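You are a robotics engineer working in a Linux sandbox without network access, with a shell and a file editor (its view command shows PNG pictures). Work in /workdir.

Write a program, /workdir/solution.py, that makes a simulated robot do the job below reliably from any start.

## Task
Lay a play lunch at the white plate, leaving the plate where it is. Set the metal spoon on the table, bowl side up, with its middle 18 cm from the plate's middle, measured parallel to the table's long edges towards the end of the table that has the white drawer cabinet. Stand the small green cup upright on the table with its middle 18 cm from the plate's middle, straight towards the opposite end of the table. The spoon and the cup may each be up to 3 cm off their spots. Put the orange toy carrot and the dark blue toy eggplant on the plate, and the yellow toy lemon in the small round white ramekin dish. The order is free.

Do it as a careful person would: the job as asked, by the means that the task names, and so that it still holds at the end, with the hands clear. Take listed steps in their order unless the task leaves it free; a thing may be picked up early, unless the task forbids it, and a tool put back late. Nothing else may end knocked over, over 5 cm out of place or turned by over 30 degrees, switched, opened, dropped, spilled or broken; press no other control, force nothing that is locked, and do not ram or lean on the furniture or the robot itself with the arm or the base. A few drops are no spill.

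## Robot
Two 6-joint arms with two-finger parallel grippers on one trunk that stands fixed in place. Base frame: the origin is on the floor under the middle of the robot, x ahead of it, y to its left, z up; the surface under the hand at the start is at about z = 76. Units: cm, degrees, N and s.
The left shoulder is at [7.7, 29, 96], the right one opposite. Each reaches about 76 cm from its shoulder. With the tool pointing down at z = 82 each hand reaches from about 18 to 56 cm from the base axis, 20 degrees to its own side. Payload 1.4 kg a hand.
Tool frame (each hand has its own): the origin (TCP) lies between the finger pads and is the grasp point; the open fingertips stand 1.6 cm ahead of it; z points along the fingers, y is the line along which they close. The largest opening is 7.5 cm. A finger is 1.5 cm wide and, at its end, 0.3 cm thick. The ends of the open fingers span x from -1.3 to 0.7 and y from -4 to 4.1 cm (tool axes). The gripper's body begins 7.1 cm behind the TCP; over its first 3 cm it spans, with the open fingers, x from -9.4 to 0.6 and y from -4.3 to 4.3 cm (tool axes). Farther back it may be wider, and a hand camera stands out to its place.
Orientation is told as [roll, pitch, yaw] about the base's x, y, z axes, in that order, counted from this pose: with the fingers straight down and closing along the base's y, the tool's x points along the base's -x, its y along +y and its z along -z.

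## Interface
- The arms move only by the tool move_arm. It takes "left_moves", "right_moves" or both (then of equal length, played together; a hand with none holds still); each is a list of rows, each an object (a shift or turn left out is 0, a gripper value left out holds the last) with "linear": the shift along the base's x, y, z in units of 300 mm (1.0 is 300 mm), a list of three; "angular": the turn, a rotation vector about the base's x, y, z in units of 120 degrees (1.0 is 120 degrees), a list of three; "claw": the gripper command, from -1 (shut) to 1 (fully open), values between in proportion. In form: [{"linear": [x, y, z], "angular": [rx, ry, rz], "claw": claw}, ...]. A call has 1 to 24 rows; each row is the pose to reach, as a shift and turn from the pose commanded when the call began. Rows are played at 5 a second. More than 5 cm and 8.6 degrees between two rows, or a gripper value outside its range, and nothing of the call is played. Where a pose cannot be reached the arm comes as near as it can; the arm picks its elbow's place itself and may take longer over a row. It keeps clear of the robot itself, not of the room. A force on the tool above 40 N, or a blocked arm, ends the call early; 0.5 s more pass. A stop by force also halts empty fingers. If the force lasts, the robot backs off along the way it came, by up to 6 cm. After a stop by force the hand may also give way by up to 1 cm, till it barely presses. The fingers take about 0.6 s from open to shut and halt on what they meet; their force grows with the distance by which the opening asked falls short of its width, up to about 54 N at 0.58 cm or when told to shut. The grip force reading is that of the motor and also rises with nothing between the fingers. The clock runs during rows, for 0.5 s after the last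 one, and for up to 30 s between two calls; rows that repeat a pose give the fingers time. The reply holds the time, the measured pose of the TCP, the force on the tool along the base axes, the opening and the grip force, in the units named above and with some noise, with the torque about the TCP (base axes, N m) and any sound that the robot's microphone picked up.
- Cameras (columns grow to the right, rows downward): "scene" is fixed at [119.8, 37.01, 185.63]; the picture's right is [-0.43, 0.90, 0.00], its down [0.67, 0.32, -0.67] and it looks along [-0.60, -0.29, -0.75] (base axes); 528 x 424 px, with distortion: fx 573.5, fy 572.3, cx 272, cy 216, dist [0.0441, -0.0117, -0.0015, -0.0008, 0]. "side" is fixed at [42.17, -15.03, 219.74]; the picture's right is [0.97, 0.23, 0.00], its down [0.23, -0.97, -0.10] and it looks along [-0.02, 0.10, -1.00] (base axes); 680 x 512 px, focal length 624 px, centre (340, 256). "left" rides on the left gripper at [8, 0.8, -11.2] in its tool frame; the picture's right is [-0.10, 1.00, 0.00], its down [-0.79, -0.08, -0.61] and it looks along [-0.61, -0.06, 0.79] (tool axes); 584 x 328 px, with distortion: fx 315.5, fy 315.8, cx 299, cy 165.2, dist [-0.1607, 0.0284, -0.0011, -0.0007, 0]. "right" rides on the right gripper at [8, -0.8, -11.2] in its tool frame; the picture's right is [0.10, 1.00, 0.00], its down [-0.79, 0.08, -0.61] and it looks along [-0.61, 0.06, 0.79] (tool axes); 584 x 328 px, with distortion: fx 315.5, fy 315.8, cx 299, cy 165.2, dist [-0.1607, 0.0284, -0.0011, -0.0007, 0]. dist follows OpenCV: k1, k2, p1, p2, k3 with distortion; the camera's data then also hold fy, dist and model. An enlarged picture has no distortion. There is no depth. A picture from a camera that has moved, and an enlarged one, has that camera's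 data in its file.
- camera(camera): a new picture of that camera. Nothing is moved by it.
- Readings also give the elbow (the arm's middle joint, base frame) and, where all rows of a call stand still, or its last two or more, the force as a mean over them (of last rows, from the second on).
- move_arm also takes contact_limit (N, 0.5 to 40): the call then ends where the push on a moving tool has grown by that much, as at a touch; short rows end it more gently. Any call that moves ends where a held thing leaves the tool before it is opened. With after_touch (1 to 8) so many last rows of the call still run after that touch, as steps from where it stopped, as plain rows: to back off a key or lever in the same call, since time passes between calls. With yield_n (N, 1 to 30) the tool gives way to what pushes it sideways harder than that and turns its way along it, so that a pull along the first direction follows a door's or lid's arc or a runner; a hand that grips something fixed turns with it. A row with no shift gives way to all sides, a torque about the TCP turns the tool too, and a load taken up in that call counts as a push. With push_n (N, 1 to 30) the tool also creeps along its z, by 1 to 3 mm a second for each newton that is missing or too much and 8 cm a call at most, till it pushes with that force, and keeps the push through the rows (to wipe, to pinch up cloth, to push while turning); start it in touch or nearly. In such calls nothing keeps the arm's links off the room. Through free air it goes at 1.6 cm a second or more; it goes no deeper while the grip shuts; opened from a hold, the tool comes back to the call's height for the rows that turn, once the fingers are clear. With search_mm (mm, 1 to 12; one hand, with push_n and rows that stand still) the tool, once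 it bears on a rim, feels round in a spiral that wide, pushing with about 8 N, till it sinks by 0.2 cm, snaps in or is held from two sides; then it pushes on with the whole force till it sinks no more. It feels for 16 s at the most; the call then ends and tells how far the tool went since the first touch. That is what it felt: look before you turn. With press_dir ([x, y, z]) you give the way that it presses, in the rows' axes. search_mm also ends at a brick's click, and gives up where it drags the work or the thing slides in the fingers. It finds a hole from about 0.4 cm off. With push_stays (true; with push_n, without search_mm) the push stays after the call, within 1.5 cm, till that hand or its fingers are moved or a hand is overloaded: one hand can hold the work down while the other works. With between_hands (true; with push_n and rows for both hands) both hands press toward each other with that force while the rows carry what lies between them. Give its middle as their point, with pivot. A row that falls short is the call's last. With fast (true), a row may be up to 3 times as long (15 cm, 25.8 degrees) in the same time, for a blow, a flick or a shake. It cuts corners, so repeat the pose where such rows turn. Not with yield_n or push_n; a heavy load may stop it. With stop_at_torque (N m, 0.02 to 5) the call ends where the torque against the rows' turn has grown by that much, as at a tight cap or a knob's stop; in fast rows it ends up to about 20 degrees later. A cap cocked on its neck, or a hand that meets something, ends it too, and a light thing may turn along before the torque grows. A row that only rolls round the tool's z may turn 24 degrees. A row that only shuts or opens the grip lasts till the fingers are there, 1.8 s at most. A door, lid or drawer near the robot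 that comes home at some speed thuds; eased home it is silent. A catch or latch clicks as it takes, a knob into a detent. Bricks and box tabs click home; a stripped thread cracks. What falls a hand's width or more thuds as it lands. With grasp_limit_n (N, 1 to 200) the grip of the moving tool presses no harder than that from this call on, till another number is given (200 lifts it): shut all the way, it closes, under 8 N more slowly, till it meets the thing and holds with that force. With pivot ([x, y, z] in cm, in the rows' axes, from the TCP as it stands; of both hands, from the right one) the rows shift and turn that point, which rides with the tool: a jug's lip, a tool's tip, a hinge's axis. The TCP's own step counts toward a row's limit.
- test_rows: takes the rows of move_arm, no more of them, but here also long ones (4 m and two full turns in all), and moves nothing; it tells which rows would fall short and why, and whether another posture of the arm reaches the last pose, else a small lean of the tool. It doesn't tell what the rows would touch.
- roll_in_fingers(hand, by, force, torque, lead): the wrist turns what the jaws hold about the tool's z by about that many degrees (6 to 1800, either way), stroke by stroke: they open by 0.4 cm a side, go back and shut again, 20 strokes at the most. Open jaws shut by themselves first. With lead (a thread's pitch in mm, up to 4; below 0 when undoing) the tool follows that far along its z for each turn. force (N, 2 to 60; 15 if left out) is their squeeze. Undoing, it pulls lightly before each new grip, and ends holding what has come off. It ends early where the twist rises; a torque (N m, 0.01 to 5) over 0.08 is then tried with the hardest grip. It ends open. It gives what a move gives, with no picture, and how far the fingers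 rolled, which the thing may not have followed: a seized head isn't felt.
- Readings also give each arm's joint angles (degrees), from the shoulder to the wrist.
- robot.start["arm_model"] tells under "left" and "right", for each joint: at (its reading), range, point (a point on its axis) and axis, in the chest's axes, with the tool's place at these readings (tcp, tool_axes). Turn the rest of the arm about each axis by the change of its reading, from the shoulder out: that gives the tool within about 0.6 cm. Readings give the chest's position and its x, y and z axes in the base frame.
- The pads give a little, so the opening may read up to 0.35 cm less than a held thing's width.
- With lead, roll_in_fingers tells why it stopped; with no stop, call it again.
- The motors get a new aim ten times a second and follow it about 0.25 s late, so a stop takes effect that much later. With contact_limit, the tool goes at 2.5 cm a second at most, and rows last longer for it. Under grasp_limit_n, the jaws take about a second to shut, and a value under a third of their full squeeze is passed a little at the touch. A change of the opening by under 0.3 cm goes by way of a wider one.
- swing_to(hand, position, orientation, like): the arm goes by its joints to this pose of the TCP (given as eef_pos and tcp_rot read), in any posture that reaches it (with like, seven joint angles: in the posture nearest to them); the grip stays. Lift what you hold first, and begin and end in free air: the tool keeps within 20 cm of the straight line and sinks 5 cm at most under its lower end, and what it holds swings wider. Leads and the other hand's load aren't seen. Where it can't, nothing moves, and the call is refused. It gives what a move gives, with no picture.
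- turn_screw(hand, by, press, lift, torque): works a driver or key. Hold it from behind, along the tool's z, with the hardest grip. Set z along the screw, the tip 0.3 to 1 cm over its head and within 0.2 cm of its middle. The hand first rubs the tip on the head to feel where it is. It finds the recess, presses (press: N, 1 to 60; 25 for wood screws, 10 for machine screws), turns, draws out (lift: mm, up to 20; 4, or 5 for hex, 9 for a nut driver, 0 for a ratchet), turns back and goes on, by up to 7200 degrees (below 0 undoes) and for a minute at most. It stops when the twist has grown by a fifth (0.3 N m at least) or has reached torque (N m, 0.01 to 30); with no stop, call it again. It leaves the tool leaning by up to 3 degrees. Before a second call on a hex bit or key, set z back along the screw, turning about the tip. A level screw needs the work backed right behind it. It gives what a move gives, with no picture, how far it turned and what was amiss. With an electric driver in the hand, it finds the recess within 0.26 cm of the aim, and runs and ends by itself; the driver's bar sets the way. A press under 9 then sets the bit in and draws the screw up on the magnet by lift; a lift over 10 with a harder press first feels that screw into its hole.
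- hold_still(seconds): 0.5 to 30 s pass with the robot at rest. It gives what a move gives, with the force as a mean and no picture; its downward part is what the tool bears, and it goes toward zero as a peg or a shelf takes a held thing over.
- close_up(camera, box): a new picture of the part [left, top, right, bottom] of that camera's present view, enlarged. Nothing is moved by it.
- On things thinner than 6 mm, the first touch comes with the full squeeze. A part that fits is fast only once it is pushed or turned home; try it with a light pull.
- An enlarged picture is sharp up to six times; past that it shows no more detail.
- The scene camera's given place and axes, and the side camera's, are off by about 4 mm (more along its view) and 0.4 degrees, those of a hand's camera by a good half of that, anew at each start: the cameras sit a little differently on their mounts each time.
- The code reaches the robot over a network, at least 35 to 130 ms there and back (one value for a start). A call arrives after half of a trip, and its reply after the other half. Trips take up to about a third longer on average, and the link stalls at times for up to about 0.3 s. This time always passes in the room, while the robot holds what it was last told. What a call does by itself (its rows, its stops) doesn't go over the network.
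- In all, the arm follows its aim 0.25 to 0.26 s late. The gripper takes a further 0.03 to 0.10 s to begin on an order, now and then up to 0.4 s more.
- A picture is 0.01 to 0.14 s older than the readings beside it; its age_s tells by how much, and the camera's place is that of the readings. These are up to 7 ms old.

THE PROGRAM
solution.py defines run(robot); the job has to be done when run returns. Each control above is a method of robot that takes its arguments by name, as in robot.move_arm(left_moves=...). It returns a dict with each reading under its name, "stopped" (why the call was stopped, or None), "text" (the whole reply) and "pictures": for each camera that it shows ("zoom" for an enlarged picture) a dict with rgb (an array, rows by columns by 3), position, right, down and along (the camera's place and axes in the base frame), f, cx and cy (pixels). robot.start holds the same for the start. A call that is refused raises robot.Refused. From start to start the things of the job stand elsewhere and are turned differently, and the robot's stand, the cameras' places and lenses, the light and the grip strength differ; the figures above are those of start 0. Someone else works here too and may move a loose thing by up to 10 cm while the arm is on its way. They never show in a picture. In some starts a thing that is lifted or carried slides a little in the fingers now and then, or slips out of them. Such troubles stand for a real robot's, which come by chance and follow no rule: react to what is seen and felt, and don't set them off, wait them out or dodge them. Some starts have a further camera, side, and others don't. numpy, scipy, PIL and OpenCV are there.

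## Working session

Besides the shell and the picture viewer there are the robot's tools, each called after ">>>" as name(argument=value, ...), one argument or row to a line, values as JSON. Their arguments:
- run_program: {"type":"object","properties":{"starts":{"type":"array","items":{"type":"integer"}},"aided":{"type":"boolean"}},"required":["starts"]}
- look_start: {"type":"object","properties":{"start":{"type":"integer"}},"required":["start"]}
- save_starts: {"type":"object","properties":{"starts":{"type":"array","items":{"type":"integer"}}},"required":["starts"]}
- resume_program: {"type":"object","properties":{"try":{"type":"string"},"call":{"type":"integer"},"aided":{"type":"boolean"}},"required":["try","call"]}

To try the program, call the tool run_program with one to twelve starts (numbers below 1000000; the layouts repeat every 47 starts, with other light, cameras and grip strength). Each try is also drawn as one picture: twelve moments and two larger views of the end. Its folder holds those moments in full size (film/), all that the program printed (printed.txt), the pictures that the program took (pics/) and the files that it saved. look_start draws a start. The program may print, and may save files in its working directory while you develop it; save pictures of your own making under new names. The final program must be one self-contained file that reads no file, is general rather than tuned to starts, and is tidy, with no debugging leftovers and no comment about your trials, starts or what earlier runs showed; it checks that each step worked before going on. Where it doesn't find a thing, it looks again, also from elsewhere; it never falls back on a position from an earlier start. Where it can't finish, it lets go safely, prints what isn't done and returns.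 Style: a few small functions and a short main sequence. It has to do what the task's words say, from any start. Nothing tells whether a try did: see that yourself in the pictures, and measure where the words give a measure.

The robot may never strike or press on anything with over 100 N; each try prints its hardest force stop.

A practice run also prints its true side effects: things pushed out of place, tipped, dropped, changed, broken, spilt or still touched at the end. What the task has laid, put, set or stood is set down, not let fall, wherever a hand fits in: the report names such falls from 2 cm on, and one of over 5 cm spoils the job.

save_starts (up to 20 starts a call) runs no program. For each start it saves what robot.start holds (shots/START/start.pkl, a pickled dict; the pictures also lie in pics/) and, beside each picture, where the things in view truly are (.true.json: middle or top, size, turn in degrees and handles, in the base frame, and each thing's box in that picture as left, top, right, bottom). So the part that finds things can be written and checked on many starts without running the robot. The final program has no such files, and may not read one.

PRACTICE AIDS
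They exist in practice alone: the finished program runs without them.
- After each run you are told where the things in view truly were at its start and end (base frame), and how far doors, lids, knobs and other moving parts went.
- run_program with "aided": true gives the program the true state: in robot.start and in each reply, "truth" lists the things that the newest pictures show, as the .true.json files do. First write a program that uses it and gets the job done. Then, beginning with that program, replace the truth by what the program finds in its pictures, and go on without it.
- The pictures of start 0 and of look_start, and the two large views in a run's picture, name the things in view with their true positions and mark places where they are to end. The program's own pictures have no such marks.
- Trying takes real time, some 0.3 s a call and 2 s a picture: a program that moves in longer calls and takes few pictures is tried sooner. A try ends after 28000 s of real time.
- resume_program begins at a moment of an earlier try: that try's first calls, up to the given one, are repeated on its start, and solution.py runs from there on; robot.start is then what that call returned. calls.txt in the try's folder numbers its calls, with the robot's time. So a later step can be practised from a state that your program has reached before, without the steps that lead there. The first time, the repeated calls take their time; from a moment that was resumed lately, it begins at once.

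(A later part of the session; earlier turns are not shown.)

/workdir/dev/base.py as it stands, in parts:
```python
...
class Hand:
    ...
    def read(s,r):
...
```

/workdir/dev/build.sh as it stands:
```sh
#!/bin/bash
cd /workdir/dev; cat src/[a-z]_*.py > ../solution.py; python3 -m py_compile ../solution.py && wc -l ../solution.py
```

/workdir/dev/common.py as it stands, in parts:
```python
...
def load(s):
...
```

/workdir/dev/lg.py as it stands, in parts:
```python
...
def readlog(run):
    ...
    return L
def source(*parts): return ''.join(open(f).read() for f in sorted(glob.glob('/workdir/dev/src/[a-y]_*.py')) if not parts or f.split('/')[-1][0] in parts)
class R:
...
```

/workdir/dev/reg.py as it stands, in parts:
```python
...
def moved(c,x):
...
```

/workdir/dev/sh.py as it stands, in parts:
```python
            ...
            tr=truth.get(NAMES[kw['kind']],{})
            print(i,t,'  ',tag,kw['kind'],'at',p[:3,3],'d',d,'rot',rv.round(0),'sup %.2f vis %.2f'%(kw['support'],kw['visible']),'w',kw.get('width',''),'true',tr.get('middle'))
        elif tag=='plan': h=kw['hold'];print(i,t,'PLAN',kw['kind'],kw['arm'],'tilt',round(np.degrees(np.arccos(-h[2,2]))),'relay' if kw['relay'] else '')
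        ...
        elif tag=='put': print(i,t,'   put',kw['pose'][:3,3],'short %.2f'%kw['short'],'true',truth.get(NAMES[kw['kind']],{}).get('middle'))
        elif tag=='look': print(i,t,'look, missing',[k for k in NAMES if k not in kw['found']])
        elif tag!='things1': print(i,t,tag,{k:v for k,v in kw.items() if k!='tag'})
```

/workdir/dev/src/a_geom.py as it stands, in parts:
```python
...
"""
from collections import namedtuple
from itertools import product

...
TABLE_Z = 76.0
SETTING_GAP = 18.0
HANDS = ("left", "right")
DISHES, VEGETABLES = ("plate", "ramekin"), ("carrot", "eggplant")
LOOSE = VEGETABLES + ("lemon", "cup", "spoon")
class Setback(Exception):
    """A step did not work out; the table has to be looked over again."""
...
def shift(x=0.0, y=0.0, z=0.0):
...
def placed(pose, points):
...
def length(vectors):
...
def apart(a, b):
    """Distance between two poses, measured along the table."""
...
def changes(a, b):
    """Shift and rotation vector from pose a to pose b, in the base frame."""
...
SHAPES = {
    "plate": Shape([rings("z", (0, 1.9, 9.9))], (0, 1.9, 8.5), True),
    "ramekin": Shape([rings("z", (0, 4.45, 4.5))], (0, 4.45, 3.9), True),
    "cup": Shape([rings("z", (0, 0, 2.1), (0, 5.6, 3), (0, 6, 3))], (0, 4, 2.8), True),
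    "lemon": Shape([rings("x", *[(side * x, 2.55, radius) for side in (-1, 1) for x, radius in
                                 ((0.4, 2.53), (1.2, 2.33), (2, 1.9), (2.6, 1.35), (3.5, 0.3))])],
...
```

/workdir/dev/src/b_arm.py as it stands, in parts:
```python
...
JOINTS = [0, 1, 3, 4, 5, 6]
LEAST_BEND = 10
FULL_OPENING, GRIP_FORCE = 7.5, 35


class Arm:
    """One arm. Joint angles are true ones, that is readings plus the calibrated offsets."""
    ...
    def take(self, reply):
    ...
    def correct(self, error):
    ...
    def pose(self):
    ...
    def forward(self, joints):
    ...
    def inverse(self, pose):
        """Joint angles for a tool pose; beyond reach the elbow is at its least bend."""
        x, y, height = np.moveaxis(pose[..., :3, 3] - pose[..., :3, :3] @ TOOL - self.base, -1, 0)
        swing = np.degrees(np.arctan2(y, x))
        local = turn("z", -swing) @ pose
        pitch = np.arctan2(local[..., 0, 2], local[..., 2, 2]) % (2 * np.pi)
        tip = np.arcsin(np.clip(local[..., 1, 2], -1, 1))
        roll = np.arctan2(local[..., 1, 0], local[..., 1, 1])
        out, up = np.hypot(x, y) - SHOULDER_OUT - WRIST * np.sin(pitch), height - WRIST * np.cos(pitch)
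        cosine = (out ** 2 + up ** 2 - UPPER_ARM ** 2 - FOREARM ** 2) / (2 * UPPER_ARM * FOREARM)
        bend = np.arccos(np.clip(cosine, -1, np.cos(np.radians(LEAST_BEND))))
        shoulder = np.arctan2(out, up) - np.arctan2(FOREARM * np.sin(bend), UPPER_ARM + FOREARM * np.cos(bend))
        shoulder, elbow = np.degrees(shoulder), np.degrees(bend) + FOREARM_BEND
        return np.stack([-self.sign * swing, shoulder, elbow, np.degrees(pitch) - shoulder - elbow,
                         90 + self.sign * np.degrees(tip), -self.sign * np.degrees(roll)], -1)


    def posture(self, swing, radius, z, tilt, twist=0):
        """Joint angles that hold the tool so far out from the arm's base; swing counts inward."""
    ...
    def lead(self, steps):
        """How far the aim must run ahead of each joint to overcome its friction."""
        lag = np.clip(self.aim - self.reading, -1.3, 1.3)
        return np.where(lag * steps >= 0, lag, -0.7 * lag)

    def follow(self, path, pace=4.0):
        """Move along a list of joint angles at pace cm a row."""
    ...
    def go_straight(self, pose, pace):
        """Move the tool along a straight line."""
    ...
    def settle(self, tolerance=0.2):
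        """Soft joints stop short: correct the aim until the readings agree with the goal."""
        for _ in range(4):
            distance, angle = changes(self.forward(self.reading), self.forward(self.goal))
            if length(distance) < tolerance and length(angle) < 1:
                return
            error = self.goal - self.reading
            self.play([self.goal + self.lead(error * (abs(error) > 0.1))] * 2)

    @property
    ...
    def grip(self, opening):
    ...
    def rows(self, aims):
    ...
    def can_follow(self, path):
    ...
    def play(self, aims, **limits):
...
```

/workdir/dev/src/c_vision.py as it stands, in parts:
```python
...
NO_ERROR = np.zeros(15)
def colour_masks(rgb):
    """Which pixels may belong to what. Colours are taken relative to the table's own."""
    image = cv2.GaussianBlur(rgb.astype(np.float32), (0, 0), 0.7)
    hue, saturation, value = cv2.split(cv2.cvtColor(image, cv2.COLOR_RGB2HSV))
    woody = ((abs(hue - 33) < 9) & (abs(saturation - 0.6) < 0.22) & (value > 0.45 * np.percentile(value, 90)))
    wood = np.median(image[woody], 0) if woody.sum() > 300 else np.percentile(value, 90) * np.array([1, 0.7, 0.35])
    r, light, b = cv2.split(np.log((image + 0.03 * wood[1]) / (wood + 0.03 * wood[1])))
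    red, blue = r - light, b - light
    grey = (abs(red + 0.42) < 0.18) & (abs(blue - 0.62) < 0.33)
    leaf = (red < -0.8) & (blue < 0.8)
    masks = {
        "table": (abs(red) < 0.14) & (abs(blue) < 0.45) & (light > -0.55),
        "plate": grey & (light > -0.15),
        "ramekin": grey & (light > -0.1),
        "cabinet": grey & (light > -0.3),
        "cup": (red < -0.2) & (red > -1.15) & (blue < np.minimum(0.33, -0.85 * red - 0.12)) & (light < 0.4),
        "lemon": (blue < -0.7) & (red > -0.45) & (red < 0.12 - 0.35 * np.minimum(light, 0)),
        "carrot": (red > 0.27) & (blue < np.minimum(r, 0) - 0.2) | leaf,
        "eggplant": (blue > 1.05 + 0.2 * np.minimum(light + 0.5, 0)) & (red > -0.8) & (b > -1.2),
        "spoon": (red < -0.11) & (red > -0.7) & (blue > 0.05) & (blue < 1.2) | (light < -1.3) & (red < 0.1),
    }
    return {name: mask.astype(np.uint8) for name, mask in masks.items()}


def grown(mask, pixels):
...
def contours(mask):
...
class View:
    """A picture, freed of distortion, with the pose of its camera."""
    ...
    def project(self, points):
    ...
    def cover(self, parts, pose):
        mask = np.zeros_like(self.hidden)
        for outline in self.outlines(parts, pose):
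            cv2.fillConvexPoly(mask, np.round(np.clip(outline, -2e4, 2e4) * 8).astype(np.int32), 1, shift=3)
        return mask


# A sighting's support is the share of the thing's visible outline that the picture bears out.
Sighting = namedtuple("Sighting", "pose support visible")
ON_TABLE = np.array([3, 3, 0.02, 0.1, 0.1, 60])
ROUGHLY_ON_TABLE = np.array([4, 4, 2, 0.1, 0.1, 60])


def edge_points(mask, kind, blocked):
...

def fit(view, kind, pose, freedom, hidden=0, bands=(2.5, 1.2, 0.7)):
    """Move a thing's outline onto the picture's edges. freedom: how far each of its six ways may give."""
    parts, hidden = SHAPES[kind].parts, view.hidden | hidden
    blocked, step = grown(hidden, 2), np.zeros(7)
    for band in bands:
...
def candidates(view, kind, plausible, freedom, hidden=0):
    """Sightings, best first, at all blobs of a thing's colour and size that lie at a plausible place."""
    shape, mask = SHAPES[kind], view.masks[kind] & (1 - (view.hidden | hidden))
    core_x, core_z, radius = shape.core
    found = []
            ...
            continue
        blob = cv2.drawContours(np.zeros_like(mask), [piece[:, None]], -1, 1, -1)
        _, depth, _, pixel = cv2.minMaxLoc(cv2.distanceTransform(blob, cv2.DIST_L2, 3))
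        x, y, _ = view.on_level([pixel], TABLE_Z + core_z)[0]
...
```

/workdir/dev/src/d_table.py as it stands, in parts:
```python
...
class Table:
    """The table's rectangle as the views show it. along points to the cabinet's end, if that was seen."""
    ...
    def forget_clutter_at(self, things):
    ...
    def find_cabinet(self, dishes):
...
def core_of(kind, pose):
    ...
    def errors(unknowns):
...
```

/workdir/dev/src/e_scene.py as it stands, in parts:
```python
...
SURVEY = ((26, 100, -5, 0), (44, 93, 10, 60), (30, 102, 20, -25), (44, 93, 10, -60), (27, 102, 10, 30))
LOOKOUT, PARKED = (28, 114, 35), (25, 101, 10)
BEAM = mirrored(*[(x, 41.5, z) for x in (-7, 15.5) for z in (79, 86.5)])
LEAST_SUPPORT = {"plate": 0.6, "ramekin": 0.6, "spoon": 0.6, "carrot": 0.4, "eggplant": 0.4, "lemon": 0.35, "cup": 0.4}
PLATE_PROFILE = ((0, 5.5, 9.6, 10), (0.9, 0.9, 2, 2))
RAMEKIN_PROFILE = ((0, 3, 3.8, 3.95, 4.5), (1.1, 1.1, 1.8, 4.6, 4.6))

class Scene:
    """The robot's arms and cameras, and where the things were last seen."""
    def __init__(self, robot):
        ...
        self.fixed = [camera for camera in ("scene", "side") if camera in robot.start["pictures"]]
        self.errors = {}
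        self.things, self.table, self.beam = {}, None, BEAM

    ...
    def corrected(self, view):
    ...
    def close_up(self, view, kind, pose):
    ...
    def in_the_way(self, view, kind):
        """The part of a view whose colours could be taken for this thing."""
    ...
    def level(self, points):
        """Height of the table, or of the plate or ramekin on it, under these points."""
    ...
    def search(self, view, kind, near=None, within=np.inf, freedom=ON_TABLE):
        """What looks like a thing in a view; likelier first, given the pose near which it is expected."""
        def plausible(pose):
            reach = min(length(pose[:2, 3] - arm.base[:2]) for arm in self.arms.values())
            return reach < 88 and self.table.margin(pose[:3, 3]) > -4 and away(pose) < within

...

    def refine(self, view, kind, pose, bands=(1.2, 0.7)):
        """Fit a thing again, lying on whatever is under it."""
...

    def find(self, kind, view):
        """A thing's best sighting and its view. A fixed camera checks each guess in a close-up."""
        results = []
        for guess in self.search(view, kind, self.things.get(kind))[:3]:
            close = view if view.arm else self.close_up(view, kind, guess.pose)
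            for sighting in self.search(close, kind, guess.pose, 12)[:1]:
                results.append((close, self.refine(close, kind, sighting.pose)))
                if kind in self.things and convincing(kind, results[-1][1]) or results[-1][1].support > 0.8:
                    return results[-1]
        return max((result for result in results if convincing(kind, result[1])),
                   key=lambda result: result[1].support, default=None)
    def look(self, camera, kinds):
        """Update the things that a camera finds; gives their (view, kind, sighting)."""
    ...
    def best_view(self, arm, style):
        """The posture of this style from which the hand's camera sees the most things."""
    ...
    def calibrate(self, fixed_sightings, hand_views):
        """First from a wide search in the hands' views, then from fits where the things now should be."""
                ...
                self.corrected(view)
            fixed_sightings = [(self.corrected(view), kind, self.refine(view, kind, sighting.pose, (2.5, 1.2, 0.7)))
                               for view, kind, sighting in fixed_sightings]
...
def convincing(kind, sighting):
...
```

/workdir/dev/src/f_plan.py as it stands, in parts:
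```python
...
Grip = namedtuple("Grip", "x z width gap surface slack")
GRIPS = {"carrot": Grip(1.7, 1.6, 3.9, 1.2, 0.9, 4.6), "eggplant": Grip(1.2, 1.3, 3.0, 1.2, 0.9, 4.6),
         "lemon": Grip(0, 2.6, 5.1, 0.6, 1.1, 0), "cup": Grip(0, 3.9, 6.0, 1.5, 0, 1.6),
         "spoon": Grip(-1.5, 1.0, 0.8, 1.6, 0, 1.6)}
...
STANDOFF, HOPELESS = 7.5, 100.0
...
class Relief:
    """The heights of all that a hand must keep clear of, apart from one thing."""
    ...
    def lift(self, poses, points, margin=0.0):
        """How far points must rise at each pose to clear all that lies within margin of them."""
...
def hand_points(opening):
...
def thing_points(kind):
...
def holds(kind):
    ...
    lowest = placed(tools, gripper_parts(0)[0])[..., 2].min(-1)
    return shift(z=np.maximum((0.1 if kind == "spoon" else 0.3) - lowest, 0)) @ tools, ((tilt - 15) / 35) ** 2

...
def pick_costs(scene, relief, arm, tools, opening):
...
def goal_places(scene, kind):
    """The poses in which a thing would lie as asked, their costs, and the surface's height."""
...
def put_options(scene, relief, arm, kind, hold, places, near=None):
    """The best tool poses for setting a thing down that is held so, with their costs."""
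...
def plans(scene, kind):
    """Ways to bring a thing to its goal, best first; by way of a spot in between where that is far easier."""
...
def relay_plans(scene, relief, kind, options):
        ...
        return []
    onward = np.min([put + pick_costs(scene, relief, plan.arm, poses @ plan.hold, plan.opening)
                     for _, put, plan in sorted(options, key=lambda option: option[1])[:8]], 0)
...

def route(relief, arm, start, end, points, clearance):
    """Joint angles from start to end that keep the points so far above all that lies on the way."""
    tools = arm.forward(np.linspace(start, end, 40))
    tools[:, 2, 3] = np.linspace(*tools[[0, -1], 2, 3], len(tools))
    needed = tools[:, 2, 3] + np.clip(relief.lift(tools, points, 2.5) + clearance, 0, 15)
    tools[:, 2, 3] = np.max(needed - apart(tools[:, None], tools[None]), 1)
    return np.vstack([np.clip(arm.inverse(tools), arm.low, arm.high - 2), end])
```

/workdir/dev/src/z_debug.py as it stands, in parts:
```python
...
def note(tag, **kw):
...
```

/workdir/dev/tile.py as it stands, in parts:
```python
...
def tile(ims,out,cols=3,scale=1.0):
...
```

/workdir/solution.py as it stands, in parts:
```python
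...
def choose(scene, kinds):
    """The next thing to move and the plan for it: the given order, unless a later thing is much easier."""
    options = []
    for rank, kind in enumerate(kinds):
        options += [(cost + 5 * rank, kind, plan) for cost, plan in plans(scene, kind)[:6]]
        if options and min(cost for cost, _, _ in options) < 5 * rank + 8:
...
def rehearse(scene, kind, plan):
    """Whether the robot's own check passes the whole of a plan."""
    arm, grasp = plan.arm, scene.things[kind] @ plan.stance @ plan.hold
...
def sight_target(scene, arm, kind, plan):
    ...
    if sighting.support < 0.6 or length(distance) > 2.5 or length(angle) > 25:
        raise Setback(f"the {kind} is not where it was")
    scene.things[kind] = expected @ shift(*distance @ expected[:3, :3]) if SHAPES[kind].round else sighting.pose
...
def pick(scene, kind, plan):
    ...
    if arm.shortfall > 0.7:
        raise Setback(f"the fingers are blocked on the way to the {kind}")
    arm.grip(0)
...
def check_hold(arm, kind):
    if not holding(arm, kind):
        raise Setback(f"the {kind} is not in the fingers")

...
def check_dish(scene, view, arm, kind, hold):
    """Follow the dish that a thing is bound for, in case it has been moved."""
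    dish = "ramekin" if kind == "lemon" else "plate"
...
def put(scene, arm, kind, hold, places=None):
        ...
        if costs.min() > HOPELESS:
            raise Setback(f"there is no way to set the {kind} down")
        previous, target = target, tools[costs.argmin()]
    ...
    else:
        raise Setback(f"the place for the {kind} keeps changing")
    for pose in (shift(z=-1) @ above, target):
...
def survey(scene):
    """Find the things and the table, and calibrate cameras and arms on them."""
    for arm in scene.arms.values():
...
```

```bash
cd /workdir/dev; cat > fr.py <<'EOF'
from lg import *
exec(source('a','b'))
np.set_printoptions(precision=2,suppress=True,linewidth=200,floatmode='fixed')
for run in sys.argv[1:]:
  L=pickle.load(open(f'/workdir/runs/{run}/log.pkl','rb'));r=R();r.start=L[0][2]
  A={n:Arm(r,n) for n in HANDS};C={n:A[n].pose for n in HANDS};D={h:[] for h in HANDS}
  for n,kw,rep in L:
    if n=='move_arm':
        h='left' if 'left_moves' in kw else 'right';a=A[h];rows=kw[h+'_moves']
        def at(row):
            c=C[h].copy();c[:3,3]+=np.array(row['linear'])*30;c[:3,:3]=Rotation.from_rotvec(np.array(row['angular'])*120,degrees=True).as_matrix()@c[:3,:3];return c
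        aims=a.inverse(np.array([C[h]]+[at(x) for x in rows]));C[h]=at(rows[-1]);q0=a.reading;a.take(rep)
        if rep['stopped']: C[h]=a.pose;continue
        k=min(4,len(aims));step=aims[-1]-aims[-k];reach=np.hypot(*(a.pose[:2,3]-a.base[:2]))
        mono=np.all(np.diff(aims[-k:],axis=0)*np.sign(step)>=-0.02,0)
        D[h].append((step*mono*(abs(a.reading-q0)>1.0),aims[-1]-a.reading,reach))
  for h in HANDS:
    S,G,Rr=map(np.array,zip(*D[h]));print(run,h)
    for j in range(6):
        o=''
        for lo,hi in((0,35),(35,48),(48,90)):
          for sg in(1,-1):
            m=(S[:,j]*sg>1)&(Rr>lo)&(Rr<=hi);o+=(f' {np.median(G[m,j]):5.2f}±{G[m,j].std():.2f}({m.sum():2d})' if m.any() else ' '*15)
          o+=' |'
        print('  ',j,o)
EOF
python3 fr.py 009_start0 009_start6 009_start13
```

```text
009_start0 left
   0   0.07±0.24( 6) -0.14±0.17( 6) |  0.23±0.02( 2) -0.19±0.00( 1) |                -0.13±0.00( 1) |
   1   0.46±0.14(10) -0.39±0.19(10) |  0.70±0.24( 4) -0.58±0.17( 3) |  0.83±0.16( 3) -0.81±0.00( 1) |
   2   0.24±0.32(13) -0.17±0.29( 6) |  0.72±0.37( 2) -0.82±0.70( 5) |  0.25±0.00( 1) -0.58±0.43( 3) |
   3   0.08±0.24( 8) -0.12±0.30(11) |  0.40±0.51( 4) -0.15±0.56( 3) |  0.83±0.41( 3) -0.31±0.15( 2) |
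   4   0.17±0.00( 2) -0.39±0.00( 1) |                -0.22±0.00( 1) |                -0.12±0.00( 1) |
   5   0.01±0.30( 4)  0.10±0.29( 3) |  0.53±0.00( 1) -0.11±0.00( 1) |                -0.13±0.00( 1) |
009_start0 right
   0   0.10±0.17( 5) -0.20±0.22( 8) |                -0.22±0.07( 2) |                               |
   1   0.65±0.21( 9) -0.52±0.22(11) |  1.03±0.16( 2)                |  0.39±0.05( 2) -0.75±0.32( 4) |
   2   0.42±0.26(13) -0.36±0.16( 7) |                -1.01±0.19( 2) |  0.70±0.06( 2) -0.35±0.52( 4) |
   3   0.22±0.25( 8) -0.49±0.25(11) |  0.43±0.00( 1)  0.28±0.00( 1) |  0.01±0.45( 4) -0.89±0.01( 2) |
   4   0.37±0.09( 3) -0.39±0.10( 3) |                -0.52±0.00( 1) |  0.32±0.31( 3)                |
   5   0.23±0.21( 5) -0.19±0.19( 5) | -0.21±0.00( 1) -0.34±0.00( 1) |  0.35±0.00( 1) -0.47±0.13( 3) |
009_start6 left
   0  -0.05±0.08( 8) -0.11±0.28( 9) |  0.06±0.01( 2) -0.14±0.10( 2) |  0.07±0.01( 2) -0.25±0.07( 2) |
   1   0.45±0.18( 6) -0.37±0.34(10) |  0.72±0.16( 6) -0.62±0.04( 2) |  0.82±0.20(12) -0.98±0.23( 8) |
   2   0.15±0.44( 8) -0.42±0.15( 3) |  0.15±0.17( 2) -0.40±0.33( 4) |  0.10±0.40( 5) -0.79±0.39(16) |
   3   0.36±0.34( 8) -0.32±0.24( 7) |  0.48±0.05( 3) -0.38±0.20( 5) |  0.29±0.44(11) -0.40±0.15( 7) |
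   4   0.23±0.08( 4) -0.47±0.04( 3) |                -0.35±0.00( 1) |  0.11±0.05( 2) -0.38±0.19( 3) |
   5   0.16±0.22( 6) -0.40±0.23( 5) |  0.11±0.02( 3) -0.24±0.00( 1) |  0.25±0.04( 3) -0.39±0.09( 3) |
009_start6 right
   0   0.21±0.25( 4) -0.25±0.23( 6) |  0.20±0.07( 2) -0.20±0.25( 2) |                               |
   1   0.43±0.17( 7) -0.39±0.30( 9) |  0.69±0.13( 3) -0.51±0.00( 1) |                               |
   2   0.47±0.30( 8) -0.58±0.23( 6) |  0.50±0.03( 2) -0.66±0.33( 4) |                               |
   3   0.36±0.29( 7) -0.38±0.33( 7) |  0.14±0.32( 3) -0.53±0.26( 3) |                               |
   4   0.36±0.13( 4) -0.47±0.10( 3) |                -0.19±0.00( 1) |                               |
   5   0.27±0.14( 6) -0.39±0.22( 4) |  0.03±0.12( 4) -0.12±0.00( 1) |                               |
009_start13 left
   0   0.21±0.37( 6) -0.28±0.26( 7) |  0.29±0.15( 5) -0.22±0.00( 1) |  0.33±0.08( 2)                |
   1   0.72±0.19( 5) -0.54±0.22( 8) |  0.82±0.48( 7) -0.69±0.11( 2) |  0.48±0.45( 5) -1.05±0.21( 4) |
   2   0.07±0.41( 9) -0.64±0.10( 3) |  0.95±0.80( 2) -0.92±0.62( 5) |  0.83±0.34( 2) -0.60±0.75( 7) |
   3   0.33±0.17( 6) -0.14±0.34( 6) |  0.78±0.38( 3) -0.12±0.43( 7) |  0.37±0.45( 7) -0.60±0.22( 4) |
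   4   0.14±0.13( 2) -0.43±0.01( 2) |                -0.46±0.02( 2) |  0.51±0.00( 1)                |
   5   0.05±0.19( 4) -0.08±0.24( 4) |  0.42±0.10( 3) -0.07±0.17( 2) |  0.30±0.13( 3) -0.23±0.00( 1) |
009_start13 right
   0   0.28±0.25( 6) -0.23±0.50( 6) |  0.26±0.00( 1) -0.14±0.15( 4) |                               |
   1   0.12±0.32( 4) -0.16±0.27( 7) |  0.41±0.45( 8) -0.69±0.07( 2) |  0.10±0.00( 1) -1.26±0.00( 1) |
   2   0.24±0.46( 8) -0.95±0.81( 4) |  0.25±0.22( 4) -0.91±0.85( 4) |  0.68±0.32( 3)  0.07±0.23( 2) |
   3   0.39±0.26( 4) -0.32±0.26( 6) |  0.34±0.18( 3) -0.06±0.25( 6) | -0.14±0.32( 3) -1.33±0.20( 2) |
   4   0.32±0.27( 2) -0.31±0.10( 3) |  0.37±0.19( 2) -0.38±0.00( 1) |                -0.25±0.00( 1) |
   5   0.53±0.25( 4)  0.00±0.21( 4) |  0.31±0.11( 3) -0.37±0.14( 4) |                -0.35±0.00( 1) |
```

```bash
cd /workdir/dev; cat > rp.py <<'EOF'
# rebuild a Scene (after calibration) from a log
from lg import *
exec(source(*'abcdef'))
def draw(v,rgb,kind,pose,hidden=None):
    im=rgb.copy()
    if hidden is not None: im[hidden>0]=(im[hidden>0]*0.5+(0,0,100)).astype(np.uint8)
    cv2.drawContours(im,[c[:,None] for c in contours(v.masks[kind])],-1,(255,0,255),1)
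    if pose is not None: cv2.drawContours(im,[c[:,None] for c in contours(v.cover(SHAPES[kind].parts,pose))],-1,(0,255,255),1)
    return im
def rebuild(L,upto=None):
    r=R();r.start=L[0][2];sc=Scene(r)
    for i,(n,kw,rep) in enumerate(L[:upto]):
        if n=='move_arm':
            for a in sc.arms.values(): a.take(rep)
        if kw.get('tag')=='things1':
            for h,(b,o,c) in kw['arms'].items(): a=sc.arms[h];a.base,a.offset,a.camera=b,o,c
            sc.errors=kw['errors'];sc.table=Table.__new__(Table);vars(sc.table).update(kw['table'])
        if 'things' in kw: sc.things=dict(kw['things'])
    return sc
def view_at(sc,L,i):
    n,kw,rep=L[i];p=list(rep['pictures'].values())[0]
    v=sc.corrected(View(kw['camera'],p,sc.arms.get(kw['camera'])))
    return v,cv2.undistort(p['rgb'],v.lens,np.array(p.get('dist',np.zeros(5)),float))
EOF
python3 - <<'EOF'
from rp import *
ims=[]
for run,i in(('009_start6',51),('009_start6',91),('009_start6',309),('009_start0',265),('009_start13',262)):
    L=readlog(run);sc=rebuild(L,i+1);j=i
    while L[j][0]!='camera': j-=1
    print(run,[(L[k][0],np.round(L[k][1].get('box',0))) for k in range(j,i)][:4])
    v,rgb=view_at(sc,L,j);x,y=v.project(sc.things['ramekin'][None,:3,3])[0].astype(int)
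    im=draw(v,rgb,'ramekin',None,sc.in_the_way(v,'ramekin'));ims.append(cv2.resize(im[y-50:y+30,max(x-50,0):x+50],(400,320),interpolation=0))
    print([ (s.support,s.visible) for s in sc.search(v,'ramekin')])
tile(ims,'/tmp/a.png',3)
EOF
```

```text
009_start6 [('camera', np.int64(0)), ('close_up', array([196., 250., 359., 382.])), ('close_up', array([292., 196., 381., 267.])), ('close_up', array([275., 218., 368., 292.]))]
[]
009_start6 [('camera', np.int64(0)), ('close_up', array([196., 250., 359., 382.])), ('close_up', array([134., 200., 223., 272.])), ('close_up', array([218., 264., 321., 346.]))]
[(0.9772727272727273, 1.0)]
009_start6 [('camera', np.int64(0)), ('close_up', array([196., 250., 359., 382.])), ('close_up', array([217., 264., 321., 346.])), ('close_up', array([234., 279., 340., 365.]))]
[]
009_start0 [('camera', np.int64(0)), ('close_up', array([222., 236., 375., 359.])), ('close_up', array([235., 250., 332., 328.])), ('close_up', array([262., 257., 360., 336.]))]
[]
009_start13 [('camera', np.int64(0)), ('close_up', array([192., 266., 352., 394.])), ('close_up', array([213., 279., 314., 360.])), ('close_up', array([231., 295., 335., 378.]))]
[]
```

View /tmp/a.png

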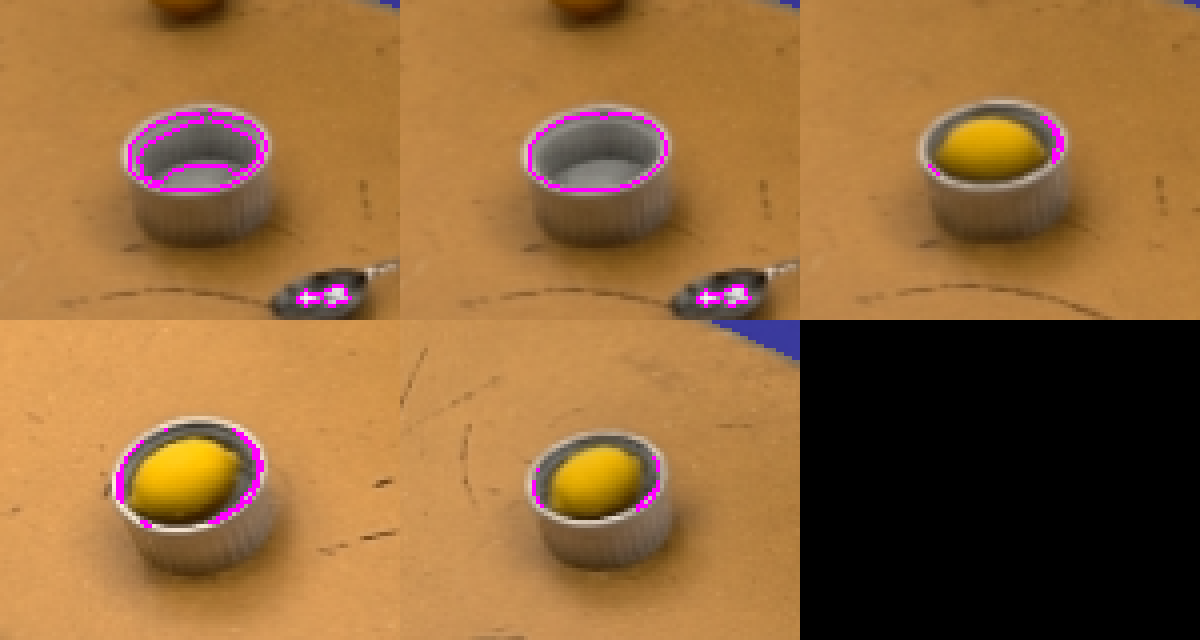

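```bash
cd /workdir/dev; python3 - <<'EOF'
import re
def sub(f,a,b,n=1):
    s=open('src/'+f).read();assert a in s,(f,a);open('src/'+f,'w').write(s.replace(a,b,n))
sub('a_geom.py','from collections import namedtuple\n','from collections import Counter, namedtuple\nfrom contextlib import suppress\n')
# arm
sub('b_arm.py','LEAST_BEND = 10\n','LEAST_BEND = 10\nFRICTION, FRICTION_PER_CM = np.array([0.15, 0, 0, 0.25, 0.25, 0.2]), np.array([0, 0.013, 0.011, 0, 0, 0])\n')
sub('b_arm.py','''        lag = np.clip(self.aim - self.reading, -1.3, 1.3)
        return np.where(lag * steps >= 0, lag, -0.7 * lag)
''','''        least = FRICTION + FRICTION_PER_CM * length(self.pose[:2, 3] - self.base[:2])
        return np.sign(steps) * np.clip(np.sign(steps) * (self.aim - self.reading), least, 1.4)
''')
sub('b_arm.py','''        """Soft joints stop short: correct the aim until the readings agree with the goal."""
        for _ in range(4):
            distance, angle = changes(self.forward(self.reading), self.forward(self.goal))
            if length(distance) < tolerance and length(angle) < 1:
                return
            error = self.goal - self.reading
            self.play([self.goal + self.lead(error * (abs(error) > 0.1))] * 2)
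''','''        """Soft joints stop short: correct the aim until the readings agree with the goal, or stop pushing."""
        for tries_left in (3, 2, 1, 0):
            if self.shortfall < tolerance:
                return
            error = self.goal - self.reading
            self.play([self.goal + self.lead(error * (abs(error) > 0.12)) if tries_left else self.reading] * 2)
''')
sub('b_arm.py','''-self.sign * np.degrees(roll)], -1)


''','''-self.sign * np.degrees(roll)], -1)

''')
# vision
sub('c_vision.py','''        "cabinet": grey & (light > -0.3),
''','''        "ramekin's inside": grey & (light > -0.8),
        "cabinet": grey & (light > -0.3),
''')
sub('c_vision.py','''    shape, mask = SHAPES[kind], view.masks[kind] & (1 - (view.hidden | hidden))
''','''    shape, mask = SHAPES[kind], view.masks.get(kind + "'s inside", view.masks[kind]) & (1 - (view.hidden | hidden))
''')
sub('c_vision.py','''        blob = cv2.drawContours(np.zeros_like(mask), [piece[:, None]], -1, 1, -1)
''','''        outline = cv2.convexHull(piece) if kind == "ramekin" else piece[:, None]
        blob = cv2.drawContours(np.zeros_like(mask), [outline], -1, 1, -1)
''')
# scene
sub('e_scene.py','(0.9, 0.9, 2, 2))','(0.65, 0.65, 2, 2))')
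sub('e_scene.py','(1.1, 1.1, 1.8, 4.6, 4.6))','(0.8, 0.8, 1.8, 4.6, 4.6))')
sub('e_scene.py','reach < 88','reach < 78')
sub('e_scene.py','''        self.errors = {}
''','''        self.errors, self.setbacks = {}, Counter()
''')
sub('e_scene.py','''        results = []
        for guess in self.search(view, kind, self.things.get(kind))[:3]:
            close = view if view.arm else self.close_up(view, kind, guess.pose)
            for sighting in self.search(close, kind, guess.pose, 12)[:1]:
                results.append((close, self.refine(close, kind, sighting.pose)))
                if kind in self.things and convincing(kind, results[-1][1]) or results[-1][1].support > 0.8:
                    return results[-1]
''','''        last, results = self.things.get(kind), []
        for guess in [sighting.pose for sighting in self.search(view, kind, last)[:3]] + [last] * (last is not None):
            close = view if view.arm else self.close_up(view, kind, guess)
            for rough in self.search(close, kind, guess, 12)[:1]:
                sighting = self.refine(close, kind, rough.pose)
                if convincing(kind, sighting) and (sighting.support > 0.9 or last is not None and apart(last, guess) < 3):
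                    return close, sighting
                results.append((close, sighting))
''')
# plan
sub('f_plan.py','''GRIPS = {"carrot": Grip(1.7, 1.6, 3.9, 1.2, 0.9, 4.6), "eggplant": Grip(1.2, 1.3, 3.0, 1.2, 0.9, 4.6),
         "lemon": Grip(0, 2.6, 5.1, 0.6, 1.1, 0)''','''GRIPS = {"carrot": Grip(1.7, 1.6, 3.9, 1.2, 0.65, 4.6), "eggplant": Grip(1.2, 1.3, 3.0, 1.2, 0.65, 4.6),
         "lemon": Grip(0, 2.6, 5.1, 0.6, 0.8, 0)''')
sub('f_plan.py','(0.1 if kind == "spoon" else 0.3)','(0.0 if kind == "spoon" else 0.3)')
sub('f_plan.py','''    onward = np.min([put + pick_costs(''','''    onward = np.min([min(put, 40) + pick_costs(''')
s=open('src/f_plan.py').read()
s=s[:s.index('def route(')]+'''def route(relief, arm, start, end, points, clearance):
    """Joint angles from start to end that keep the points clear: round tall things rather than over them."""
    tools, part = arm.forward(np.linspace(start, end, 40)), np.linspace(0, 1, 40)
    tools[:, 2, 3] = np.linspace(*tools[[0, -1], 2, 3], len(tools))
    bulges = np.array(list(product((0, -5, 5, -10, 10), repeat=2)))
    tools = shift(*bulges.T[..., None] * np.sin(np.pi * part)) @ tools
    near_end = np.minimum(apart(tools, tools[:, :1]), apart(tools, tools[:, -1:])) < 3
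    lifts = np.where(near_end, relief.lift(tools, points, 1), relief.lift(tools, points, 2.5))
    lifts = np.clip(lifts + clearance, 0, 15)
    tools[..., 2, 3] = np.max((tools[..., 2, 3] + lifts)[:, None] - apart(tools[:, :, None], tools[:, None]), -1)
    joints = arm.inverse(tools)
    strain = np.maximum(np.maximum(arm.low + 3 - joints, joints - arm.high + 3), 0).max((1, 2))
    best = np.argmin(lifts.max(1) + 2 * lifts.mean(1) + 0.25 * length(bulges) + 2 * strain)
    return np.vstack([np.clip(joints[best], arm.low, arm.high - 2), end])
'''
open('src/f_plan.py','w').write(s)
EOF
cat > src/g_act.py <<'EOF'


# ---------------------------------------------------------------- handling

def choose(scene, kinds):
    """The next thing to move and the plan for it: the given order, unless a later thing is much easier.

    With each setback a thing has had, one more of its best plans loses its lead.
    """
    options = []
    for rank, kind in enumerate(kinds):
        options += [(cost + 5 * rank + 3 * scene.setbacks[kind] + 3 * (place < scene.setbacks[kind]), kind, plan)
                    for place, (cost, plan) in enumerate(plans(scene, kind)[:8])]
        if options and min(cost for cost, _, _ in options) < 5 * rank + 8:
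            break
    for _, kind, plan in sorted(options, key=lambda option: option[0]):
        if rehearse(scene, kind, plan):
            return kind, plan
    return None, None


def grasp_pose(scene, kind, plan):
    return scene.things[kind] @ plan.stance @ plan.hold


def put_pose(scene, kind, plan, near=None):
    places = plan.places or goal_places(scene, kind)
    tools, costs = put_options(scene, Relief(scene, kind), plan.arm, kind, plan.hold, places, near)
    if costs.min() > HOPELESS:
        raise Setback(f"there is no way to set the {kind} down")
    return tools[costs.argmin()]


def rehearse(scene, kind, plan):
    """Whether the robot's own check passes the whole of a plan."""
    grasp, put, up = grasp_pose(scene, kind, plan), put_pose(scene, kind, plan), shift(z=5)
    poses = np.array([grasp @ shift(z=-STANDOFF), grasp, up @ grasp, up @ put, put])
    return plan.arm.can_follow(np.vstack([plan.arm.joints, plan.arm.inverse(poses)]))


def travel(relief, arm, end, load=(), clearance=5.0, pace=4.0):
    points = np.vstack([hand_points(arm.opening or arm.width), *load])
    arm.follow(route(relief, arm, arm.goal + arm.offset, end, points, clearance), pace)


def rise(arm, height):
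    arm.go_straight(shift(z=height) @ arm.pose, pace=1.5)


def sight_target(scene, arm, kind):
    """Correct a thing's pose to what the hand's own camera shows."""
    view, expected = scene.view(arm.name), scene.things[kind]
    sighting = scene.refine(view, kind, expected, WIDE_BANDS)
    note("target", kind=kind, pose=sighting.pose, expected=expected, support=sighting.support, visible=sighting.visible, tool=arm.pose, view=view.pose)
    distance, angle = changes(expected, sighting.pose)
    if sighting.support < 0.6 or length(distance) > 2.5 or length(angle) > 25:
        raise Setback(f"the {kind} is not where it was")
    # One picture leaves the depth open; of the places on the ray, take the likeliest.
    ray, weight = core_of(kind, sighting.pose) - view.pose[:3, 3], np.array([1, 1, 6])
    along_ray = -ray * (distance @ (weight * ray)) / (ray @ (weight * ray))
    scene.things[kind] = shift(*along_ray) @ (shift(*distance) @ expected if SHAPES[kind].round else sighting.pose)


def holding(arm, kind):
    return arm.opening == 0 and 0.5 * GRIPS[kind].width - 0.15 < arm.width < 1.15 * GRIPS[kind].width + 0.5


def check_hold(arm, kind):
    if not holding(arm, kind):
        raise Setback(f"the {kind} is not in the fingers")


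def pick(scene, kind, plan):
    arm = plan.arm
    arm.opening = plan.opening
    travel(Relief(scene), arm, arm.inverse(grasp_pose(scene, kind, plan) @ shift(z=-STANDOFF)), clearance=3)
    for back in (4.2, 0):
        sight_target(scene, arm, kind)
        arm.go_straight(grasp_pose(scene, kind, plan) @ shift(z=-back), pace=1.2)
        arm.settle()
    note("reach", kind=kind, error=(arm.pose - grasp_pose(scene, kind, plan))[:3, 3].round(2))
    if arm.shortfall > 0.7:
        raise Setback(f"the fingers are blocked on the way to the {kind}")
    arm.grip(0)
    note("grip", kind=kind, width=arm.width, tool=arm.pose, short=arm.shortfall)
    check_hold(arm, kind)
    rise(arm, 2)
    note("lifted", kind=kind, view=scene.view(arm.name) and None, dz=round((arm.pose - grasp_pose(scene, kind, plan))[2, 3], 2))
    check_hold(arm, kind)


def hover(scene, kind, plan, target):
    """Carry the held thing, low over the table, to just above a tool pose."""
    relief, load = Relief(scene, kind), placed(np.linalg.inv(plan.hold), thing_points(kind))
    above = shift(z=max(relief.lift(target, load, 2.5), 0) + 1.4) @ target
    travel(relief, plan.arm, plan.arm.inverse(above), [load], clearance=1.8, pace=3)
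    plan.arm.settle(0.4)
    check_hold(plan.arm, kind)


def check_dish(scene, kind, plan):
    """Follow the dish that a thing is bound for, in case it has been moved."""
    arm, dish = plan.arm, "ramekin" if kind == "lemon" else "plate"
    view, expected = scene.view(arm.name), scene.things[dish]
    view.hidden |= grown(view.cover(SHAPES[kind].parts, arm.pose @ np.linalg.inv(plan.hold)), 8)
    sighting = scene.refine(view, dish, expected, WIDE_BANDS)
    note("dish", kind=dish, pose=sighting.pose, expected=expected, support=sighting.support, visible=sighting.visible, view=view.pose, width=arm.width)
    if sighting.support > 0.7 and sighting.visible > 0.5:
        scene.things[dish] = sighting.pose
    elif any(scene.view(camera).bare_share(dish, expected) > 0.12 for camera in scene.fixed):
        note("bare")
        if not any(scene.look(camera, [dish]) for camera in scene.fixed):
            raise Setback(f"the {dish} is not where it was")


def carry(scene, kind, plan):
    """Bring the held thing above its place; gives the tool pose for setting it down."""
    target = put_pose(scene, kind, plan)
    for _ in range(3):
        hover(scene, kind, plan, target)
        check_dish(scene, kind, plan)
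        previous, target = target, put_pose(scene, kind, plan, near=target)
        if apart(previous, target) < 1.5 and length(changes(previous, target)[1]) < 15:
            return target
    raise Setback(f"the place for the {kind} keeps changing")


def set_down(scene, kind, plan, target):
    arm = plan.arm
    for height in (max(arm.pose[2, 3] - target[2, 3] - 0.5, 0), 0):
        arm.go_straight(shift(z=height) @ target, pace=0.8)
        arm.settle()
    scene.things[kind] = arm.pose @ np.linalg.inv(plan.hold)
    note("put", kind=kind, pose=scene.things[kind], target=target, tool=arm.pose, short=arm.shortfall)
    arm.grip(arm.width + GRIPS[kind].gap + 0.2)


def withdraw(scene, arm):
    """Let go of whatever is in the fingers, lift the hand clear and park it."""
    for _ in range(3):
        with suppress(Setback):
            if arm.opening == 0:
                arm.grip(arm.width + 1)
            rise(arm, 6)
            travel(Relief(scene), arm, arm.posture(*PARKED))
            return
    raise Setback(f"the {arm.name} arm cannot draw back")


def move_thing(scene, kind, plan):
    """Move one thing. After a setback, what is still held goes back to where it came from."""
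    try:
        pick(scene, kind, plan)
        set_down(scene, kind, plan, carry(scene, kind, plan))
    except Setback as setback:
        print("Setback:", setback)
        note("setback", text=str(setback)[:90])
        scene.setbacks[kind] += 1
        if holding(plan.arm, kind):
            with suppress(Setback):
                hover(scene, kind, plan, grasp_pose(scene, kind, plan))
                set_down(scene, kind, plan, grasp_pose(scene, kind, plan))
    withdraw(scene, plan.arm)


# ---------------------------------------------------------------- the job

def tour(arm, postures):
    """Take the hand through these postures, pausing at each, and park it."""
    try:
        for posture in postures:
            arm.follow([posture])
            yield arm.name
    finally:
        arm.follow([arm.posture(*PARKED)])


def survey(scene):
    """Find the things and the table, and calibrate cameras and arms on them."""
    for arm in scene.arms.values():
        arm.opening = 0.4
        arm.follow([arm.posture(*PARKED)])
    fixed_views, hand_views = [scene.view(camera) for camera in scene.fixed], []
    scene.table = Table(fixed_views)
    sightings = scene.look(scene.fixed[0], DISHES + LOOSE)
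    for arm in scene.arms.values():
        postures = [scene.best_view(arm, style) for style in SURVEY] + [arm.posture(swing, *LOOKOUT) for swing in (25, -45)]
        hand_views += map(scene.view, tour(arm, postures))
    scene.calibrate(sightings, hand_views)
    scene.table = Table([scene.corrected(view) for view in fixed_views] + hand_views)
    scene.table.find_cabinet([scene.things[dish] for dish in DISHES if dish in scene.things])
    scene.table.forget_clutter_at(scene.things)
    for name, arm in scene.arms.items():
        arm.correct(scene.errors.pop(name, NO_ERROR))
    note('things1', things=dict(scene.things), arms={n:(a.base,a.offset,a.camera) for n,a in scene.arms.items()}, errors=dict(scene.errors), table=dict(vars(scene.table), white=None))


def take_stock(scene):
    """Look the table over. What one camera misses is looked for by the next, last by the hands."""
    missing = list(DISHES + LOOSE)
    tours = [tour(arm, [arm.posture(swing, *style) for swing, *style in SWEEP]) for arm in scene.arms.values()]
    for camera in chain(scene.fixed, *tours):
        for _, kind, _ in scene.look(camera, missing):
            missing.remove(kind)
        note("look", things=dict(scene.things), found=[k for k in DISHES + LOOSE if k not in missing], camera=camera)
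        if not missing:
            break
    for unfinished in tours:
        unfinished.close()
    scene.table.forget_clutter_at(scene.things)
    return [kind for kind in LOOSE if kind not in missing]


def in_place(scene, kind):
    goal, points = scene.goal(kind), placed(scene.things[kind], thing_points(kind))
    if goal is None:
        return False
    if kind in VEGETABLES:
        return length(points[:, :2] - goal[:2, 3]).max() < 10.3
    if kind == "lemon":
        return apart(scene.things[kind], goal) < 2.8
    return apart(scene.things[kind], goal) < 2.2 and scene.level(points).max() == TABLE_Z


def run(robot):
    scene, done = Scene(robot), []
    try:
        survey(scene)
        for turns_left in reversed(range(MOST_TURNS)):
            seen = take_stock(scene)
            done = [kind for kind in seen if in_place(scene, kind)]
            kind, plan = choose(scene, [kind for kind in seen if kind not in done and scene.goal(kind) is not None])
            if plan is None or not turns_left:
                break
            note("plan", kind=kind, arm=plan.arm.name, hold=plan.hold, relay=plan.places is not None)
            move_thing(scene, kind, plan)
    except (Setback, robot.Refused) as trouble:
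        print("Cannot go on:", trouble)
    undone = [kind for kind in LOOSE if kind not in done]
    print("Not done: " + ", ".join(undone) if undone else "The lunch is laid.")
EOF
python3 - <<'EOF'
def sub(f,a,b,n=1):
    s=open('/workdir/dev/src/'+f).read();assert a in s,(f,a);open('/workdir/dev/src/'+f,'w').write(s.replace(a,b,n))
sub('a_geom.py','from itertools import product','from itertools import chain, product')
sub('a_geom.py','SETTING_GAP = 18.0\n','SETTING_GAP = 18.0\nMOST_TURNS = 20\n')
sub('e_scene.py','LOOKOUT, PARKED = (28, 114, 35), (25, 101, 10)\n','''LOOKOUT, PARKED = (28, 114, 35), (-50, 25, 101, 10)
SWEEP = ((-35, 26, 100, -5), (5, 26, 100, -5), (45, 26, 100, -5), (30, 30, 102, 20), (-20, 30, 102, 20))
''')
sub('e_scene.py','sighting.pose, (2.5, 1.2, 0.7))','sighting.pose, WIDE_BANDS)')
sub('e_scene.py','bands=(1.2, 0.7)','bands=WIDE_BANDS[1:]')
sub('c_vision.py','bands=(2.5, 1.2, 0.7)','bands=WIDE_BANDS')
sub('c_vision.py','ROUGHLY_ON_TABLE = np.array([4, 4, 2, 0.1, 0.1, 60])\n','ROUGHLY_ON_TABLE = np.array([4, 4, 2, 0.1, 0.1, 60])\nWIDE_BANDS = (2.5, 1.2, 0.7)\n')
sub('c_vision.py','''        return mask


# A sighting''','''        return mask

    def bare_share(self, kind, pose):
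        """How much of the place where a thing should be shows bare table."""
        cover = self.cover(SHAPES[kind].parts, pose)
        return (cover & self.masks["table"]).sum() / max(cover.sum(), 1)


# A sighting''')
EOF
./build.sh; python3 - <<'EOF'
from rp import *
for run,i in(('009_start6',51),('009_start6',91),('009_start6',309),('009_start0',265),('009_start13',262)):
    L=readlog(run);sc=rebuild(L,i+1);j=i
    while L[j][0]!='camera': j-=1
    v,rgb=view_at(sc,L,j)
    print([(round(s.support,2),s.pose[:2,3].round(1)) for s in sc.search(v,'ramekin')],sc.things['ramekin'][:2,3].round(1),[round(v.bare_share(k,sc.things[k]),3) for k in DISHES])
a=sc.arms['left'];t=time.time();rel=Relief(sc);print(time.time()-t);t=time.time()
p=route(rel,a,a.posture(*PARKED),a.posture(20,50,80,20),np.vstack([hand_points(5),thing_points('spoon')]),2);print(time.time()-t)
EOF
```

```text
1139 ../solution.py
[(0.99, array([ 49.7, -21.3]))] [ 49.6 -21.4] [np.float64(0.0), np.float64(0.019)]
[(0.98, array([ 49.7, -21.2]))] [ 49.6 -21.4] [np.float64(0.014), np.float64(0.019)]
[] [ 49.6 -21.1] [np.float64(0.012), np.float64(0.116)]
[(0.65, array([ 56. , -36.2]))] [ 56.2 -36.2] [np.float64(0.013), np.float64(0.058)]
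[] [ 44.5 -37.4] [np.float64(0.012), np.float64(0.099)]
0.3590075969696045
0.03669023513793945
```

```bash
cd /workdir/dev; python3 - <<'EOF'
def sub(f,a,b,n=1):
    s=open('/workdir/dev/'+f).read();assert a in s,(f,a);open('/workdir/dev/'+f,'w').write(s.replace(a,b,n))
sub('src/g_act.py','''            arm.follow([posture])
            yield''','''            with suppress(Setback):
                arm.follow([posture])
            yield''')
s=open('sh.py').read().replace("get('middle')","get('centre')").replace("'look, missing',","'look',kw.get('camera'),'missing',");open('sh.py','w').write(s)
EOF
./build.sh
```

```text
1140 ../solution.py
```

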